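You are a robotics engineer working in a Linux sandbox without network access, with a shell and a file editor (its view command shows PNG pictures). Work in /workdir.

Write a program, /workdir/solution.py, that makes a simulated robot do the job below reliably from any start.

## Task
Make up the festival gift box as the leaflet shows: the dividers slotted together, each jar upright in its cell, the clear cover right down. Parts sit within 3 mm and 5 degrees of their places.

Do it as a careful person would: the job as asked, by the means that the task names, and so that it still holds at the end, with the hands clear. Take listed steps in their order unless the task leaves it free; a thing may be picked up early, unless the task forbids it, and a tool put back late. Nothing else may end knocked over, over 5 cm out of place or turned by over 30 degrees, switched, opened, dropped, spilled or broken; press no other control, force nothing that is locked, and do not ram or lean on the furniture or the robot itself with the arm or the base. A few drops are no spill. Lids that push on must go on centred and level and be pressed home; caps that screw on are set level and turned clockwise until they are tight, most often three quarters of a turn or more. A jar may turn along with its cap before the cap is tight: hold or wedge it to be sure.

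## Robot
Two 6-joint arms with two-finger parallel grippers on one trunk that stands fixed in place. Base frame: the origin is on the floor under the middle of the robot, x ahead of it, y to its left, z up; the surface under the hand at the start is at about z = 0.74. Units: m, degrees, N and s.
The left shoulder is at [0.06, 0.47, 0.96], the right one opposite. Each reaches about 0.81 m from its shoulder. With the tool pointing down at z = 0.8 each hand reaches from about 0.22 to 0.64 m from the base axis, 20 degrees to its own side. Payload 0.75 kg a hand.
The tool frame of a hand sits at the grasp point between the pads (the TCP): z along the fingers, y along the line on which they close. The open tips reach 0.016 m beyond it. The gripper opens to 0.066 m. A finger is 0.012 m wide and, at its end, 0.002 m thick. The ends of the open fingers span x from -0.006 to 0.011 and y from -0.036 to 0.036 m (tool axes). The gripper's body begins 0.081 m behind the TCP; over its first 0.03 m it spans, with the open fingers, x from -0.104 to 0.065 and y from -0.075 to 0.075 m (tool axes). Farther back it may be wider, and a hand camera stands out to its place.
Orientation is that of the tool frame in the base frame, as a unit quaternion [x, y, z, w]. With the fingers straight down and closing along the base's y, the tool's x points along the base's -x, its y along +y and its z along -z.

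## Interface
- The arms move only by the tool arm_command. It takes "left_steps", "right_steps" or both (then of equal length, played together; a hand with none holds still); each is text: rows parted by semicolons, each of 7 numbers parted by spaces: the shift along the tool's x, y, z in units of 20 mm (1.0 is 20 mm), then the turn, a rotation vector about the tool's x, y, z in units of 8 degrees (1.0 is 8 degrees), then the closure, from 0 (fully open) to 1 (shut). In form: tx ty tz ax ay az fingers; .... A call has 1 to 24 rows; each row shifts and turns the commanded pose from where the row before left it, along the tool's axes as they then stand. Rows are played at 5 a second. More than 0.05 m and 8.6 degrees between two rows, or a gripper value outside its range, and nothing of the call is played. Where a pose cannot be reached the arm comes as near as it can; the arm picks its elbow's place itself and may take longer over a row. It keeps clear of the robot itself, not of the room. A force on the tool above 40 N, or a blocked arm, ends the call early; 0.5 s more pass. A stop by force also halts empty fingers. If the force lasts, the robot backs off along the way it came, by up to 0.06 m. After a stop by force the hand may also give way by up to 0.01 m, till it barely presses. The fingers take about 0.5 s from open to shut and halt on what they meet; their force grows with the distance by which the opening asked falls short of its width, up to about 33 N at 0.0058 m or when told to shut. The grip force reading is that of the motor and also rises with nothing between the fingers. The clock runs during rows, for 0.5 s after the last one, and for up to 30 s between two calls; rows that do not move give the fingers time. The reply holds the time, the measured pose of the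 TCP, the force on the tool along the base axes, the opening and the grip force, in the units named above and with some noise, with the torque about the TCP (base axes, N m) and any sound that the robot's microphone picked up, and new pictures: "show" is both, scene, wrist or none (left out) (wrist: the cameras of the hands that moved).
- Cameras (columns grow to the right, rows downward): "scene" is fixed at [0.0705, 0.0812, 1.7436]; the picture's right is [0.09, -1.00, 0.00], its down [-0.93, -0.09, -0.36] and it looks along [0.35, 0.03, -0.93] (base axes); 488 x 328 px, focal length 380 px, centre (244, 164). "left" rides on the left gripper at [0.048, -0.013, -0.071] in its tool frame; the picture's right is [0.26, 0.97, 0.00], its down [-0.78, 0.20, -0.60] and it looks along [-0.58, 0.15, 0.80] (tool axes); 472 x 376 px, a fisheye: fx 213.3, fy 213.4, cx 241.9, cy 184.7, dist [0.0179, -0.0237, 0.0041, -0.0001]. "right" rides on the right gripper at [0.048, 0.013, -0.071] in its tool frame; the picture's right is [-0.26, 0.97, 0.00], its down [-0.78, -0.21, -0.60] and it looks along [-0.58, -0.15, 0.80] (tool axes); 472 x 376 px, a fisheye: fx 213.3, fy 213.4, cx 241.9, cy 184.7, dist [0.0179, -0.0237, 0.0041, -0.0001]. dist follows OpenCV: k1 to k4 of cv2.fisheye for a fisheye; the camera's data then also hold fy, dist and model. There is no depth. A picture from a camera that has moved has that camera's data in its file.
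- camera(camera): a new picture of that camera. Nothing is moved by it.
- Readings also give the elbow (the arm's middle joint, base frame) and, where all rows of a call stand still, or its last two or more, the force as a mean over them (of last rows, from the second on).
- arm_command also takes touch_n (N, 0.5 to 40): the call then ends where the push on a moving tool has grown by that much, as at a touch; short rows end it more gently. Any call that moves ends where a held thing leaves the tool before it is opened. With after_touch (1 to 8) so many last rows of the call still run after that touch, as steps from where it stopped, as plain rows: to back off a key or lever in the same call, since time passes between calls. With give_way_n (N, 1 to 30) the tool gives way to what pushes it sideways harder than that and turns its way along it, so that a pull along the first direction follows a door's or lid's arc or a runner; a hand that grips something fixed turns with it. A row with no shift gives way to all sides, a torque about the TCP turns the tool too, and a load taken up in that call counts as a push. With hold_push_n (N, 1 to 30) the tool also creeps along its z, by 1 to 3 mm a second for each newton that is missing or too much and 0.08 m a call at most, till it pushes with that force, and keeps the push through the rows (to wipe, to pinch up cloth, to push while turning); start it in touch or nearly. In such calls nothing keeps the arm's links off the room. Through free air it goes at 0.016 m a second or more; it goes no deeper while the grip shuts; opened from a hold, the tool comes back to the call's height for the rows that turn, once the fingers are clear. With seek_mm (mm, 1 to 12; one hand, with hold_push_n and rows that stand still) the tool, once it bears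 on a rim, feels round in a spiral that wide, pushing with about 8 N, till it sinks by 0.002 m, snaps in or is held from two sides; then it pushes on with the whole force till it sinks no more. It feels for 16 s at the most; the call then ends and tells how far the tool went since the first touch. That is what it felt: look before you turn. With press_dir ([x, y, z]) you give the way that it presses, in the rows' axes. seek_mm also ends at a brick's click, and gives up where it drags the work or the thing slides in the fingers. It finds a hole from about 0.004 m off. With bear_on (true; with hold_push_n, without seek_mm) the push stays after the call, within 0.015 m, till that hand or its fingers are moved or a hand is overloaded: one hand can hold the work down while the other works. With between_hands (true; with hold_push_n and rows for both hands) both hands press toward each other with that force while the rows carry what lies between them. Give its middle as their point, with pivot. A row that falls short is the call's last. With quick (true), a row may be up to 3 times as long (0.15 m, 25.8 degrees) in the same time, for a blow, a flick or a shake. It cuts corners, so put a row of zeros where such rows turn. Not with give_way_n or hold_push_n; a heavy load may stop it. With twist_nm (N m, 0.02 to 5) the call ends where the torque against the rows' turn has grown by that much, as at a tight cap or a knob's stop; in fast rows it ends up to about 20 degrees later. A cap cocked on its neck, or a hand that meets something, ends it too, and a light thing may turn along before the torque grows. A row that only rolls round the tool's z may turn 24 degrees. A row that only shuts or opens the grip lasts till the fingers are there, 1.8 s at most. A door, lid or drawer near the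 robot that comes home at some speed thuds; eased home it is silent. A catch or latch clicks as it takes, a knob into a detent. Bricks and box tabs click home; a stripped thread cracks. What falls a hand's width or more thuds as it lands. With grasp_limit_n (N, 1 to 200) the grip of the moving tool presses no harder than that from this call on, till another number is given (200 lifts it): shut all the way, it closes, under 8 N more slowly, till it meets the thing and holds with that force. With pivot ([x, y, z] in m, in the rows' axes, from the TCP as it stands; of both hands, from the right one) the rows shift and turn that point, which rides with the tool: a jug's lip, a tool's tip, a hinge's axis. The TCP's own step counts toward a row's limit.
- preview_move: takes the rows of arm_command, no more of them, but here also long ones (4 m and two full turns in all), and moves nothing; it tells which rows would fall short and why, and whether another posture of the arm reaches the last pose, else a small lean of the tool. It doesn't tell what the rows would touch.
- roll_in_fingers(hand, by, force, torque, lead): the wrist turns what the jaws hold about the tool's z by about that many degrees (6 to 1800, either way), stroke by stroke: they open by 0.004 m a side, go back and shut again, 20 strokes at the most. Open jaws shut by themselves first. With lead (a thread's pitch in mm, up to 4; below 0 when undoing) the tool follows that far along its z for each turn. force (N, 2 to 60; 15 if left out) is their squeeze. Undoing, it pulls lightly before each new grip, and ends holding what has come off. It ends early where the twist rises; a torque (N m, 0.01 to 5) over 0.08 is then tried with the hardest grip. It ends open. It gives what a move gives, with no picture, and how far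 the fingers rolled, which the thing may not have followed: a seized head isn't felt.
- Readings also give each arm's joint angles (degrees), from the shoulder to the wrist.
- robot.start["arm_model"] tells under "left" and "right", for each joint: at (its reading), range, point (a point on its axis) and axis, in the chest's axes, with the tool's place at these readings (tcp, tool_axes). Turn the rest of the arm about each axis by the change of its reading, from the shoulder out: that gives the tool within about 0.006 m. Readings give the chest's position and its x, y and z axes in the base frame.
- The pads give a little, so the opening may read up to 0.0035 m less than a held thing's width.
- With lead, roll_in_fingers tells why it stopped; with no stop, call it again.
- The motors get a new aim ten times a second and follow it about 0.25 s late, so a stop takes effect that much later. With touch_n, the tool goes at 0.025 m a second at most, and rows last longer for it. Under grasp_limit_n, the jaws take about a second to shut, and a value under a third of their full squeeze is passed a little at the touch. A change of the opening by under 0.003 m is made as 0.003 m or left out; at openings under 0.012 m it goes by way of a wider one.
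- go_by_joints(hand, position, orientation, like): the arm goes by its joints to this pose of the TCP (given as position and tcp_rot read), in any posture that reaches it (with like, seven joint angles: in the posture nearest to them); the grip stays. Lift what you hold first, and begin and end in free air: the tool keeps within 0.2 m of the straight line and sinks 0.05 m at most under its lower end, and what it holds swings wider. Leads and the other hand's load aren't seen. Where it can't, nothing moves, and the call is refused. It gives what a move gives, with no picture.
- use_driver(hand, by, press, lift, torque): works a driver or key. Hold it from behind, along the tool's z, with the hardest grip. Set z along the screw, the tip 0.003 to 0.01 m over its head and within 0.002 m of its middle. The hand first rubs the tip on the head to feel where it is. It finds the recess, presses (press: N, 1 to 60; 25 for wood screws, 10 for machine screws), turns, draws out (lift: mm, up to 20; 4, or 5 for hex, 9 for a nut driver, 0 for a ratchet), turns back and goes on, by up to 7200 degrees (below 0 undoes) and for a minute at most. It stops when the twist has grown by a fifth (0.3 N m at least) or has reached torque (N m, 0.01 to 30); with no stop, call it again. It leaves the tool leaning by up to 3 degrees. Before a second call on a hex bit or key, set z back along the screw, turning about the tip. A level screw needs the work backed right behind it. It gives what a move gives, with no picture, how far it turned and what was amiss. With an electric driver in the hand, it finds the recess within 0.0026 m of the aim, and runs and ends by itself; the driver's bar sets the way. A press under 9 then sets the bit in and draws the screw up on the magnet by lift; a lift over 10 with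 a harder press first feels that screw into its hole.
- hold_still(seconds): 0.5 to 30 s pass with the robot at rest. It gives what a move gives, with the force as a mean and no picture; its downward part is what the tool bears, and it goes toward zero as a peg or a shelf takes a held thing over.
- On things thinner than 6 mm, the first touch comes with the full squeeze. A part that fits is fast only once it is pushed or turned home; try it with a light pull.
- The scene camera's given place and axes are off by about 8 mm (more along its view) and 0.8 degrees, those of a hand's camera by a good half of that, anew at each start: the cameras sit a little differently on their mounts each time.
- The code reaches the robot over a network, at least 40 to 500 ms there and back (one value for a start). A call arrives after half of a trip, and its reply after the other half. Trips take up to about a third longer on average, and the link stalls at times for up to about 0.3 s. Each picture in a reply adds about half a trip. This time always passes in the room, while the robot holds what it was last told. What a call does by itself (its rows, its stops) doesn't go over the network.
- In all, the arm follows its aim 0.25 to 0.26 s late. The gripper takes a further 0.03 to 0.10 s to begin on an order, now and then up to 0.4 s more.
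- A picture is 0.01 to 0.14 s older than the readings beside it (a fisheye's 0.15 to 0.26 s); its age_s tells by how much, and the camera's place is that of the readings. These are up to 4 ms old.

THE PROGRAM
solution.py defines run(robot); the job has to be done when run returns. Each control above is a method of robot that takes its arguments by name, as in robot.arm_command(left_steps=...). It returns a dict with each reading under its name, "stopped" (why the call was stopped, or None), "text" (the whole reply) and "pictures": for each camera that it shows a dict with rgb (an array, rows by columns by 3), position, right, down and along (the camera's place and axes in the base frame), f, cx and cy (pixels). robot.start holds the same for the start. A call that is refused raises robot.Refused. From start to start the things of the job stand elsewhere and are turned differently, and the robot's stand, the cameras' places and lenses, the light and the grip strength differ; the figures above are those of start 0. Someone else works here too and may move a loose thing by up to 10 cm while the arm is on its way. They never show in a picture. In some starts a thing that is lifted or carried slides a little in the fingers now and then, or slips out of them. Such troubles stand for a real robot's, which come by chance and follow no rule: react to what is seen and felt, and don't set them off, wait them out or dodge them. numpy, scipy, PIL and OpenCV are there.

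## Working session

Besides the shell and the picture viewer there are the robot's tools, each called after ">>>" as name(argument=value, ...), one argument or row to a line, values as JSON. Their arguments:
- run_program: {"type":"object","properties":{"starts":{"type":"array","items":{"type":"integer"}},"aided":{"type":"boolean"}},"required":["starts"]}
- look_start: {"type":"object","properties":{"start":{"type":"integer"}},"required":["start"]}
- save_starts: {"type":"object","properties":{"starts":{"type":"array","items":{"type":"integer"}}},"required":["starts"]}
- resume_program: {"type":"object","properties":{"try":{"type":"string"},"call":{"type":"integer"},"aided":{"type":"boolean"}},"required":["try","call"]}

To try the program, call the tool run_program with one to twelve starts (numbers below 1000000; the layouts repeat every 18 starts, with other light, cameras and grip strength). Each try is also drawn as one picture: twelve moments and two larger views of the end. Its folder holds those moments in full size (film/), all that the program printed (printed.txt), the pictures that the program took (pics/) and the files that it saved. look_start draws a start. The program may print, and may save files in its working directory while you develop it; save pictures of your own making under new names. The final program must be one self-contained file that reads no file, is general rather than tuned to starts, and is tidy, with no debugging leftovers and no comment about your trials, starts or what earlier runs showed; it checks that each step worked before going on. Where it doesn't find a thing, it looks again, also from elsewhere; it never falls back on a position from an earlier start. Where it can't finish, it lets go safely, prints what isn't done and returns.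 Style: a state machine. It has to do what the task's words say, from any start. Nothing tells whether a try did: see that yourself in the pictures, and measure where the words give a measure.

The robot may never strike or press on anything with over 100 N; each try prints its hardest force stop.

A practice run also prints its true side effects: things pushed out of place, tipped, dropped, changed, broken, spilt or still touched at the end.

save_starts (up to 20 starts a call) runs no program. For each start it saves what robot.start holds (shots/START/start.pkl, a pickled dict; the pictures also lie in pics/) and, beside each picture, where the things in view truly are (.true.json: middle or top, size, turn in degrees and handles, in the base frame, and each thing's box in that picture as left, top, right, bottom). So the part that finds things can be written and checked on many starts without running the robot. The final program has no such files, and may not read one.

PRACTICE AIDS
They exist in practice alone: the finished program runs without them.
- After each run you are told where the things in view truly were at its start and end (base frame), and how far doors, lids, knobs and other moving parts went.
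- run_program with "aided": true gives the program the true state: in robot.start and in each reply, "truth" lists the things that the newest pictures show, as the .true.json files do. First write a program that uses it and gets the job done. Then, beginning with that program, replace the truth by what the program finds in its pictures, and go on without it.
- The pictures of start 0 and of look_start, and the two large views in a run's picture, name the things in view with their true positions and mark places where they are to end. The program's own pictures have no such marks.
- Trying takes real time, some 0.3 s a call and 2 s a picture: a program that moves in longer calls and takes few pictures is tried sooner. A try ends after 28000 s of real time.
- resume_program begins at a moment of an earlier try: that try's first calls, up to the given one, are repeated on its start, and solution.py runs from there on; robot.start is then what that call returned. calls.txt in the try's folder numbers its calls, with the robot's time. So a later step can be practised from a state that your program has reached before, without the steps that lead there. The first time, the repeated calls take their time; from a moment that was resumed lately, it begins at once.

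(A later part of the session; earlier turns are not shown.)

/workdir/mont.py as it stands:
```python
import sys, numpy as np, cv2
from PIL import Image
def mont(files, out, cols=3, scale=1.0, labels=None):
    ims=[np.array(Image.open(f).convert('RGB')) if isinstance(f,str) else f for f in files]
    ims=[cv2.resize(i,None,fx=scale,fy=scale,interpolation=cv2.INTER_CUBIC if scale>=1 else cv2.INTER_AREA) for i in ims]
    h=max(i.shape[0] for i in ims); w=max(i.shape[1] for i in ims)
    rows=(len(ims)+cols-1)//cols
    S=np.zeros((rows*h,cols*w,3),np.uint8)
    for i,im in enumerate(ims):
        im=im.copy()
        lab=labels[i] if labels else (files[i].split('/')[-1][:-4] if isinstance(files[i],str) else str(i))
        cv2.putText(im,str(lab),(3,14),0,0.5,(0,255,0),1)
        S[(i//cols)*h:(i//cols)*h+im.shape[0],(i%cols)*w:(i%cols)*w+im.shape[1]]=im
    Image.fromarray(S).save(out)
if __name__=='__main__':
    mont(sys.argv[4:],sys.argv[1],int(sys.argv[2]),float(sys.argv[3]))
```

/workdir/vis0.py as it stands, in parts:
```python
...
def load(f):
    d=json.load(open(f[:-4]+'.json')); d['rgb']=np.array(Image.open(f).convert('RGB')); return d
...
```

>>> run_program(
  starts=[0,4,13],
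  aided=true,
)

```text
start 0: the program ran to its end; ended at 124 s after 58 calls; force stops 0; side effects: none; picture: runs/008_start0/film.png
truly, at the start (base frame, m): gift box middle [0.461, 0.048, 0.757], turned -90.0 degrees; card divider middle [0.281, -0.218, 0.764], turned -90.0 degrees; card divider middle [0.316, -0.218, 0.764], turned -90.0 degrees; card divider middle [0.351, -0.218, 0.764], turned -90.0 degrees; card divider middle [0.386, -0.218, 0.764], turned -90.0 degrees; aloo sev jar middle [0.392, 0.283, 0.77], turned -109.0 degrees; ratlami sev jar middle [0.453, 0.357, 0.77], turned -72.0 degrees; aloo sev jar middle [0.317, 0.344, 0.77], turned -85.0 degrees; ratlami sev jar middle [0.331, 0.209, 0.77], turned -98.0 degrees; gathiya jar middle [0.466, 0.222, 0.77], turned -61.0 degrees; ratlami sev jar middle [0.459, 0.29, 0.77], turned -74.0 degrees; aloo sev jar middle [0.324, 0.277, 0.77], turned -87.0 degrees; ratlami sev jar middle [0.398, 0.215, 0.77], turned -100.0 degrees; aloo sev jar middle [0.385, 0.351, 0.77], turned -63.0 degrees; clear cover middle [0.514, -0.223, 0.789], turned -173.0 degrees; divider board middle [0.431, -0.218, 0.749], turned -90.0 degrees
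truly, at the end (base frame, m): gift box middle [0.461, 0.048, 0.757], turned -90.0 degrees; card divider middle [0.281, -0.218, 0.764], turned -90.0 degrees; card divider middle [0.316, -0.218, 0.764], turned -90.0 degrees; card divider middle [0.351, -0.218, 0.764], turned -90.0 degrees; card divider middle [0.386, -0.218, 0.764], turned -90.0 degrees; aloo sev jar middle [0.392, 0.283, 0.77], turned -109.0 degrees; ratlami sev jar middle [0.453, 0.357, 0.77], turned -72.0 degrees; aloo sev jar middle [0.317, 0.344, 0.77], turned -85.0 degrees; ratlami sev jar middle [0.331, 0.209, 0.77], turned -98.0 degrees; gathiya jar middle [0.466, 0.222, 0.77], turned -61.0 degrees; ratlami sev jar middle [0.459, 0.29, 0.77], turned -74.0 degrees; aloo sev jar middle [0.324, 0.277, 0.77], turned -87.0 degrees; ratlami sev jar middle [0.398, 0.215, 0.77], turned -100.0 degrees; aloo sev jar middle [0.385, 0.351, 0.77], turned -63.0 degrees; clear cover middle [0.514, -0.223, 0.789], turned -173.0 degrees; jar tray middle [0.392, 0.283, 0.746], turned -84.0 degrees
[ 37.42   3.64 116.86   3.53  54.07 -29.59] q-cq [ 0.19  0.89 -0.34 -0.11  0.23  0.21] e [-0.2 -0.9 -4. ] F [4.5, -5.0, -1.3] None 
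42 l cq [ 33.95  24.52  90.33  11.27  61.51 -72.75] q-cq [ 0.2  -0.52  0.52 -0.02  0.12  0.14] e [-3.2  0.3  1.6] F [-7.7, 5.4, -0.4] None 
43 l cq [ 46.64  25.34  83.38   4.04  58.35 -16.72] q-cq [-0.09 -0.61  0.57  0.03  0.05 -0.32] e [-1.2  2.4  2.1] F [-5.3, 5.7, -0.5] None 
44 l cq [ 45.59  43.91  51.26  -0.73  87.92 -13.31] q-cq [ 0.2  -0.35  0.31  0.13 -0.08 -0.25] e [-2.1 -1.2  1.7] F [-9.8, 9.1, -1.9] None 
45 l cq [ 45.44  46.97  45.59  -0.74  90.52 -15.79] q-cq [ 0.16 -0.18  0.07  0.05  0.34  0.  ] e [-2.1 -0.3  1.4] F [-10.5, 9.8, -1.9] None 
46 l cq [ 45.75  41.19  56.23  -0.72  85.67 -10.83] q-cq [-0.14  2.13 -0.7  -0.08  0.34 -0.29] e [  0.8   1.4 -16.1] F [11.2, -10.2, -0.9] None 
47 l cq [56.   29.86 75.    2.59 76.24 66.08] q-cq [-0.11  1.75 -0.3  -0.39  0.09 -0.25] e [  1.6   1.6 -13.4] F [6.1, -8.7, -0.6] None 
48 l cq [ 34.08  29.55  73.97   8.5   70.34 -54.3 ] q-cq [ 0.18 -0.08 -0.04 -0.19  0.33  0.48] e [-1.4 -0.3  0.8] F [-8.3, 5.6, -1.1] None 
49 l cq [43.61 21.71 90.67  0.85 70.53 15.17] q-cq [-0.02  1.67 -0.64  0.08 -0.03 -0.13] e [ 1.2 -1.4 -9.7] F [6.4, -5.2, -1.1] None 
50 l cq [ 31.12   6.62 120.08  18.72  44.48 -64.47] q-cq [ 0.38  1.36 -0.46 -0.21  0.04  0.59] e [-0.6 -2.  -6.7] F [5.7, -4.9, -2.4] None 
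51 l cq [ 60.03  32.57  70.08 -19.87  73.66  81.72] q-cq [-0.27 -0.29  0.4   0.1  -0.3  -0.49] e [1.3 1.8 0.4] F [-4.7, 8.8, -1.4] None 
52 l cq [ 59.47  18.28 102.26 -11.53  53.41  61.06] q-cq [ 0.28  1.44 -0.17 -0.67  0.06  1.02] e [-0.7  0.8 -9.8] F [4.9, -7.3, -1.9] None 
53 l cq [ 58.94  19.78  99.87 -11.34  54.19  57.99] q-cq [ 0.51 -0.03  0.59 -0.46  0.06  0.7 ] e [-3.9  1.5 -2.5] F [-3.5, 5.2, -2.0] None 
54 l cq [ 60.02  16.8  104.59 -11.72  52.67  64.14] q-cq [ 0.05  1.46 -0.42 -0.17  0.36  0.02] e [-0.2  0.8 -8.8] F [4.8, -6.6, -0.6] None 
55 l cq [ 37.47  35.04  64.4   -1.55  82.76 -34.83] q-cq [ 0.16 -0.39  0.49  0.3  -0.28  0.25] e [-2.2 -1.4  1. ] F [-9.1, 6.4, -1.9] None 
56 l cq [ 44.51  15.27  97.86   2.68  59.55 -18.77] q-cq [-0.01  1.49  0.06 -0.22 -0.1  -0.3 ] e [ -0.4   1.4 -11.7] F [6.6, -5.9, -1.7] None 
57 l cq [51.23 40.63 57.71  0.16 81.82 44.45] q-cq [-0.15 -0.28  0.18 -0.04  0.04 -0.2 ] e [0.8 1.5 1.7] F [-8.4, 9.2, -1.3] None 
58 l cq [ 41.31   8.62 109.91   0.16  61.26 -32.83] q-cq [ 0.27  0.93  0.16  0.02 -0.04  0.12] e [-2.5 -0.2 -6.7] F [5.5, -5.3, -0.8] None

start 4: the program ran to its end; ended at 119 s after 58 calls; force stops 0; side effects: none; picture: runs/008_start4/film.png
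truly, at the start (base frame, m): gift box middle [0.474, 0.037, 0.757], turned -169.0 degrees; card divider middle [0.281, -0.219, 0.764], turned -91.0 degrees; card divider middle [0.316, -0.22, 0.764], turned -91.0 degrees; card divider middle [0.351, -0.221, 0.764], turned -91.0 degrees; card divider middle [0.386, -0.222, 0.764], turned -91.0 degrees; aloo sev jar middle [0.382, 0.282, 0.77], turned -117.0 degrees; ratlami sev jar middle [0.452, 0.347, 0.77], turned -80.0 degrees; aloo sev jar middle [0.316, 0.352, 0.77], turned -93.0 degrees; ratlami sev jar middle [0.311, 0.217, 0.77], turned -106.0 degrees; gathiya jar middle [0.447, 0.211, 0.77], turned -69.0 degrees; ratlami sev jar middle [0.45, 0.279, 0.77], turned -82.0 degrees; aloo sev jar middle [0.314, 0.284, 0.77], turned -95.0 degrees; ratlami sev jar middle [0.379, 0.214, 0.77], turned -108.0 degrees; aloo sev jar middle [0.384, 0.35, 0.77], turned -71.0 degrees; clear cover middle [0.504, -0.225, 0.789], turned -91.0 degrees; jar tray middle [0.382, 0.282, 0.746], turned -92.0 degrees
truly, at the end (base frame, m): gift box middle [0.474, 0.037, 0.757], turned -169.0 degrees; card divider middle [0.281, -0.219, 0.764], turned -91.0 degrees; card divider middle [0.316, -0.22, 0.764], turned -91.0 degrees; card divider middle [0.351, -0.221, 0.764], turned -91.0 degrees; card divider middle [0.386, -0.222, 0.764], turned -91.0 degrees; aloo sev jar middle [0.382, 0.282, 0.77], turned -117.0 degrees; ratlami sev jar middle [0.452, 0.347, 0.77], turned -80.0 degrees; aloo sev jar middle [0.316, 0.352, 0.77], turned -93.0 degrees; ratlami sev jar middle [0.311, 0.217, 0.77], turned -106.0 degrees; gathiya jar middle [0.447, 0.211, 0.77], turned -69.0 degrees; ratlami sev jar middle [0.45, 0.279, 0.77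], turned -82.0 degrees; aloo sev jar middle [0.314, 0.284, 0.77], turned -95.0 degrees; ratlami sev jar middle [0.379, 0.214, 0.77], turned -108.0 degrees; aloo sev jar middle [0.384, 0.35, 0.77], turned -71.0 degrees; clear cover middle [0.504, -0.225, 0.789], turned -91.0 degrees; jar tray middle [0.382, 0.282, 0.746], turned -92.0 degrees
ne 
41 l cq [ 39.03   4.7  115.46   3.03  54.2  -25.07] q-cq [ 0.28  1.38 -0.7  -0.58  0.46  0.58] e [ 0.9 -0.9 -5.6] F [5.4, -4.9, -1.2] None 
42 l cq [ 35.28  25.08  89.4   10.76  60.76 -66.13] q-cq [ 0.17 -0.27  0.12 -0.44  0.18  0.21] e [-1.   0.6  1.3] F [-7.1, 4.6, -0.9] None 
43 l cq [48.06 26.69 81.13  2.26 58.88 -9.29] q-cq [-0.02 -0.31  0.34 -0.56  0.09  0.1 ] e [0.2 2.6 0.7] F [-5.6, 7.4, -1.1] None 
44 l cq [46.14 46.4  46.65 -0.01 90.11 -0.29] q-cq [ 0.18 -0.04 -0.08 -0.19  0.07 -0.36] e [-0.7 -0.8  0.8] F [-8.8, 10.3, -2.1] None 
45 l cq [45.98 49.87 40.13 -0.02 93.16 -2.74] q-cq [ 0.12 -0.21  0.22 -0.24 -0.06 -0.03] e [-0.5  0.   0.9] F [-12.2, 10.9, -2.4] None 
46 l cq [46.31 43.42 52.16  0.   87.58  2.17] q-cq [ 0.02  2.43 -0.99 -0.46  0.55  0.05] e [  0.7   1.3 -17.8] F [11.2, -12.1, 0.5] None 
47 l cq [56.69 31.73 71.81  2.61 77.5  67.32] q-cq [-0.04  2.07 -0.45 -0.69  0.28 -0.15] e [  1.8   2.1 -15.7] F [7.6, -10.4, -0.7] None 
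48 l cq [ 35.45  30.2   72.86   7.51  69.69 -45.97] q-cq [ 0.24  0.24  0.01 -0.32  0.25  0.37] e [-1.6 -0.2 -2.4] F [-3.8, 2.1, 0.8] None 
49 l cq [44.54 23.04 88.54  1.11 71.25 19.83] q-cq [-0.11  1.78 -0.53 -0.28 -0.04 -0.  ] e [  2.    0.5 -11.3] F [6.8, -4.8, -1.9] None 
50 l cq [ 33.02   7.19 119.27  17.73  43.5  -59.13] q-cq [ 0.18  1.12 -0.29 -0.42  0.05  0.32] e [-0.3 -0.1 -6.2] F [7.1, -4.4, -2.1] None 
51 l cq [ 60.65  34.76  66.27 -19.76  75.51  82.12] q-cq [-0.05 -0.13  0.22 -0.33  0.32 -0.18] e [0.4 2.5 0.3] F [-4.8, 10.7, -1.4] None 
52 l cq [ 60.32  19.98  99.54 -11.65  54.83  63.41] q-cq [ 0.12  1.65 -0.16 -0.69 -0.04  0.4 ] e [  0.3   1.5 -11.6] F [3.8, -8.2, -1.3] None 
53 l cq [ 59.79  21.49  97.11 -11.47  55.65  60.34] q-cq [ 0.19  0.19  0.32 -0.73  0.12  0.61] e [-0.6  2.3 -2.8] F [-2.9, 5.9, -0.8] None 
54 l cq [ 60.87  18.5  101.92 -11.84  54.06  66.51] q-cq [-0.18  1.72 -0.45 -0.46  0.17 -0.16] e [  2.2   1.7 -10.6] F [4.7, -8.1, -1.3] None 
55 l cq [ 38.33  36.75  61.39  -1.25  84.23 -27.64] q-cq [ 0.11 -0.44  0.63 -0.18 -0.32 -0.11] e [-1.2  0.5  0.8] F [-9.8, 7.2, -2.1] None 
56 l cq [ 45.81  16.54  95.95   1.93  60.01 -13.43] q-cq [-0.04  1.85 -0.8  -0.66  0.56 -0.03] e [  2.3   0.9 -10.5] F [6.1, -7.0, -0.2] None 
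57 l cq [51.95 42.93 53.53  0.17 83.7  45.63] q-cq [-0.05 -0.17  0.32 -0.45 -0.09 -0.17] e [ 1.1  1.9 -0. ] F [-8.0, 10.9, -1.8] None 
58 l cq [ 42.58   9.84 108.19   0.15  61.74 -28.83] q-cq [ 0.27  1.52 -0.68 -0.44  0.26  0.33] e [ 0.9 -1.4 -6.9] F [5.1, -6.0, -1.1] None

start 13: the program ran to its end; ended at 137 s after 58 calls; force stops 0; side effects: none; picture: runs/008_start13/film.png
truly, at the start (base frame, m): gift box middle [0.456, 0.04, 0.757], turned -90.0 degrees; card divider middle [0.283, -0.182, 0.764], turned -92.0 degrees; card divider middle [0.318, -0.183, 0.764], turned -92.0 degrees; card divider middle [0.353, -0.184, 0.764], turned -92.0 degrees; card divider middle [0.388, -0.185, 0.764], turned -92.0 degrees; aloo sev jar middle [0.424, 0.279, 0.77], turned -114.0 degrees; ratlami sev jar middle [0.491, 0.347, 0.77], turned -77.0 degrees; aloo sev jar middle [0.355, 0.346, 0.77], turned -90.0 degrees; ratlami sev jar middle [0.356, 0.21, 0.77], turned -103.0 degrees; gathiya jar middle [0.492, 0.211, 0.77], turned -66.0 degrees; ratlami sev jar middle [0.492, 0.279, 0.77], turned -79.0 degrees; aloo sev jar middle [0.356, 0.278, 0.77], turned -92.0 degrees; ratlami sev jar middle [0.424, 0.211, 0.77], turned -105.0 degrees; aloo sev jar middle [0.423, 0.347, 0.77], turned -68.0 degrees; clear cover middle [0.506, -0.189, 0.789], turned -92.0 degrees; jar tray middle [0.424, 0.279, 0.746], turned -89.0 degrees
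truly, at the end (base frame, m): gift box middle [0.456, 0.04, 0.757], turned -90.0 degrees; card divider middle [0.283, -0.182, 0.764], turned -92.0 degrees; card divider middle [0.318, -0.183, 0.764], turned -92.0 degrees; card divider middle [0.353, -0.184, 0.764], turned -92.0 degrees; card divider middle [0.388, -0.185, 0.764], turned -92.0 degrees; aloo sev jar middle [0.424, 0.279, 0.77], turned -114.0 degrees; ratlami sev jar middle [0.491, 0.347, 0.77], turned -77.0 degrees; aloo sev jar middle [0.355, 0.346, 0.77], turned -90.0 degrees; ratlami sev jar middle [0.356, 0.21, 0.77], turned -103.0 degrees; gathiya jar middle [0.492, 0.211, 0.77], turned -66.0 degrees; ratlami sev jar middle [0.492, 0.279, 0.77], turned -79.0 degrees; aloo sev jar middle [0.356, 0.278, 0.77], turned -92.0 degrees; ratlami sev jar middle [0.424, 0.211, 0.77], turned -105.0 degrees; aloo sev jar middle [0.423, 0.347, 0.77], turned -68.0 degrees; clear cover middle [0.506, -0.189, 0.789], turned -92.0 degrees; jar tray middle [0.424, 0.279, 0.746], turned -89.0 degrees
   4.47 115.77   3.52  54.34 -29.6 ] q-cq [-0.06  1.44 -0.68 -0.43 -0.1   0.25] e [ 3.4 -0.6 -5.9] F [6.6, -5.3, -2.7] None 
42 l cq [ 34.72  25.49  88.71  11.27  62.36 -73.86] q-cq [ 0.2  -0.65  0.45 -0.52 -0.12  0.17] e [-1.2  0.9  2.8] F [-8.1, 4.8, 0.4] None 
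43 l cq [ 47.08  26.52  81.42   4.52  59.26 -18.86] q-cq [-0.18 -0.64  0.79 -0.31  0.03 -0.37] e [-0.5  4.4  1.1] F [-6.3, 8.1, -0.2] None 
44 l cq [ 46.28  45.54  48.25  -1.    89.21 -18.51] q-cq [ 0.12 -0.38  0.29 -0.29  0.04  0.08] e [-0.7  0.6  2.1] F [-10.8, 11.1, -2.9] None 
45 l cq [ 46.12  48.85  42.06  -1.01  92.09 -21.02] q-cq [ 0.07 -0.24 -0.05 -0.23  0.2   0.4 ] e [-0.1  0.3  2.6] F [-9.8, 9.8, -1.6] None 
46 l cq [ 46.45  42.65  53.56  -0.99  86.79 -16.01] q-cq [-0.14  2.45 -0.97 -0.33  0.41 -0.33] e [  1.7   1.7 -18. ] F [12.7, -11.3, 0.0] None 
47 l cq [56.51 31.24 72.65  2.59 77.2  66.44] q-cq [ 0.01  2.04 -0.62 -0.8   0.39  0.06] e [  2.    1.7 -14.6] F [7.8, -10.2, 0.2] None 
48 l cq [ 34.73  30.72  71.98   8.66  71.42 -56.09] q-cq [ 0.25 -0.52  0.17 -0.69  0.31  0.47] e [-1.4  1.   3.4] F [-9.6, 6.1, -1.6] None 
49 l cq [44.38 22.71 89.06  0.81 71.14 14.42] q-cq [-0.03  1.55 -0.47 -0.47  0.09  0.1 ] e [ 1.6  0.8 -9.7] F [7.2, -5.8, -1.0] None 
50 l cq [ 32.16   7.4  118.98  18.63  44.8  -64.42] q-cq [ 0.16  1.22 -0.39 -0.39  0.27  0.28] e [-0.5 -0.1 -6.4] F [6.3, -4.2, -1.4] None 
51 l cq [ 60.46  34.05  67.52 -19.78  74.76  81.59] q-cq [-0.19 -0.55  0.88 -0.45 -0.32  0.06] e [1.4 3.7 0.8] F [-5.4, 10.3, -1.1] None 
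52 l cq [ 59.98  19.34 100.58 -11.41  53.99  60.73] q-cq [ 0.16  2.07 -0.81 -0.72  0.43  0.32] e [  1.1  -0.  -11.7] F [3.7, -8.6, -2.0] None 
53 l cq [ 59.46  20.84  98.16 -11.22  54.8   57.66] q-cq [ 0.21  0.46  0.32 -0.7   0.17  0.77] e [-1.1  2.7 -4.9] F [-2.5, 5.2, -2.5] None 
54 l cq [ 60.54  17.86 102.93 -11.61  53.23  63.81] q-cq [-0.04  1.74 -0.4  -0.74  0.17  0.18] e [  1.8   1.7 -10.8] F [4.4, -8.1, -1.6] None 
55 l cq [ 38.2   36.11  62.51  -1.61  83.53 -36.54] q-cq [ 0.11 -0.63  0.52 -0.12 -0.37  0.16] e [-0.7 -0.1  3. ] F [-10.1, 7.8, -2.7] None 
56 l cq [ 45.2   16.27  96.36   2.79  60.09 -19.63] q-cq [-0.07  1.75 -0.71 -0.53  0.19 -0.11] e [  2.8   0.2 -10. ] F [6.4, -6.2, -1.0] None 
57 l cq [51.75 42.3  54.69  0.17 83.18 44.76] q-cq [-0.08 -0.6   0.74 -0.7  -0.15 -0.17] e [1.3 3.5 1.9] F [-7.2, 9.4, -1.7] None 
58 l cq [ 42.23   9.49 108.68   0.16  61.61 -32.98] q-cq [ 0.3   0.94 -0.18 -0.51  0.21  0.6 ] e [-0.7  0.1 -5.3] F [6.0, -5.9, -0.8] None
```

```bash
cd /workdir; cat > c1.py <<'E'
import pickle,numpy as np,cv2
from PIL import Image
# chroma scatter of wrist pictures, normalised by the table
tiles=[]
for s in range(18):
    d=pickle.load(open(f'shots/{s}/start.pkl','rb'))
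    H=np.zeros((200,200))
    out=[]
    for c in ('left','right'):
        im=cv2.GaussianBlur(d['pictures'][c]['rgb'].astype(np.float32),(0,0),1)
        L=np.log(im+4); a=L[...,0]-L[...,1]; b=L[...,2]-L[...,1]
        m=(im[...,1]>0.6*np.percentile(im[...,1],90))&(np.abs(a)<0.15)&(np.abs(b)<0.3); m[220:]=False
        w=np.median(im[m],0); out.append(w)
        a-=np.log((w[0]+4)/(w[1]+4)); b-=np.log((w[2]+4)/(w[1]+4))
        k=im.max(-1)>30
        H+=np.histogram2d(b[k],a[k],200,[[-1.6,1.2],[-1.0,1.8]])[0]
    print(s,out)
    t=(np.clip(np.log1p(H)/4,0,1)*255).astype(np.uint8)[::-1]
    t=np.dstack([t]*3).copy()
    for v in np.arange(-1.5,1.8,0.5):
        x=int((v+1)/2.8*200); y=int((1.2-v)/2.8*200)
        col=(255,0,0) if v==0 else (0,70,0)
        if 0<=x<200: t[::2,x]=col
        if 0<=y<200: t[y,::2]=col
    tiles.append(t)
from mont import mont
mont(tiles,'v/a.png',6,1.3)
E
python3 c1.py
```

```text
0 [array([181.0163 , 176.75247, 166.8229 ], dtype=float32), array([206.56546, 196.56976, 181.8439 ], dtype=float32)]
1 [array([179.92297, 192.60898, 189.49094], dtype=float32), array([223.85709, 222.97769, 205.42761], dtype=float32)]
2 [array([191.50377, 185.08371, 170.86806], dtype=float32), array([163.8328 , 165.96191, 155.26337], dtype=float32)]
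3 [array([158.45996, 152.34557, 135.27368], dtype=float32), array([204.42526, 202.19467, 185.77783], dtype=float32)]
4 [array([141.99667, 134.5592 , 119.05392], dtype=float32), array([142.6839 , 137.37976, 122.52999], dtype=float32)]
5 [array([185.82047, 183.40842, 176.70154], dtype=float32), array([178.09244, 173.16501, 163.75903], dtype=float32)]
6 [array([178.17792, 186.18324, 189.5352 ], dtype=float32), array([176.72768, 181.5015 , 174.67976], dtype=float32)]
7 [array([184.5983 , 183.44145, 177.34651], dtype=float32), array([180.90405, 174.75407, 164.69098], dtype=float32)]
8 [array([189.82346, 191.09326, 181.64696], dtype=float32), array([161.60292, 157.53003, 145.85156], dtype=float32)]
9 [array([182.64734, 177.36047, 168.38245], dtype=float32), array([170.96645, 170.07574, 161.48854], dtype=float32)]
10 [array([204.99976, 201.909  , 187.13501], dtype=float32), array([184.8358 , 188.36815, 186.5431 ], dtype=float32)]
11 [array([191.40628, 170.7899 , 144.4996 ], dtype=float32), array([177.87209, 174.44022, 153.82568], dtype=float32)]
12 [array([148.7842 , 152.1656 , 145.45471], dtype=float32), array([194.16515, 187.92294, 174.66255], dtype=float32)]
13 [array([155.5606 , 160.89449, 154.27115], dtype=float32), array([165.66843, 167.83578, 160.3496 ], dtype=float32)]
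14 [array([160.6775 , 169.03343, 159.9054 ], dtype=float32), array([119.58047, 127.28429, 123.52804], dtype=float32)]
15 [array([133.8915 , 135.20804, 130.01434], dtype=float32), array([145.2517 , 148.13051, 141.83127], dtype=float32)]
16 [array([175.07343, 170.30229, 162.99846], dtype=float32), array([174.82074, 164.57101, 149.97964], dtype=float32)]
17 [array([167.02821, 165.84064, 153.82878], dtype=float32), array([177.73654, 176.34872, 162.47278], dtype=float32)]
```

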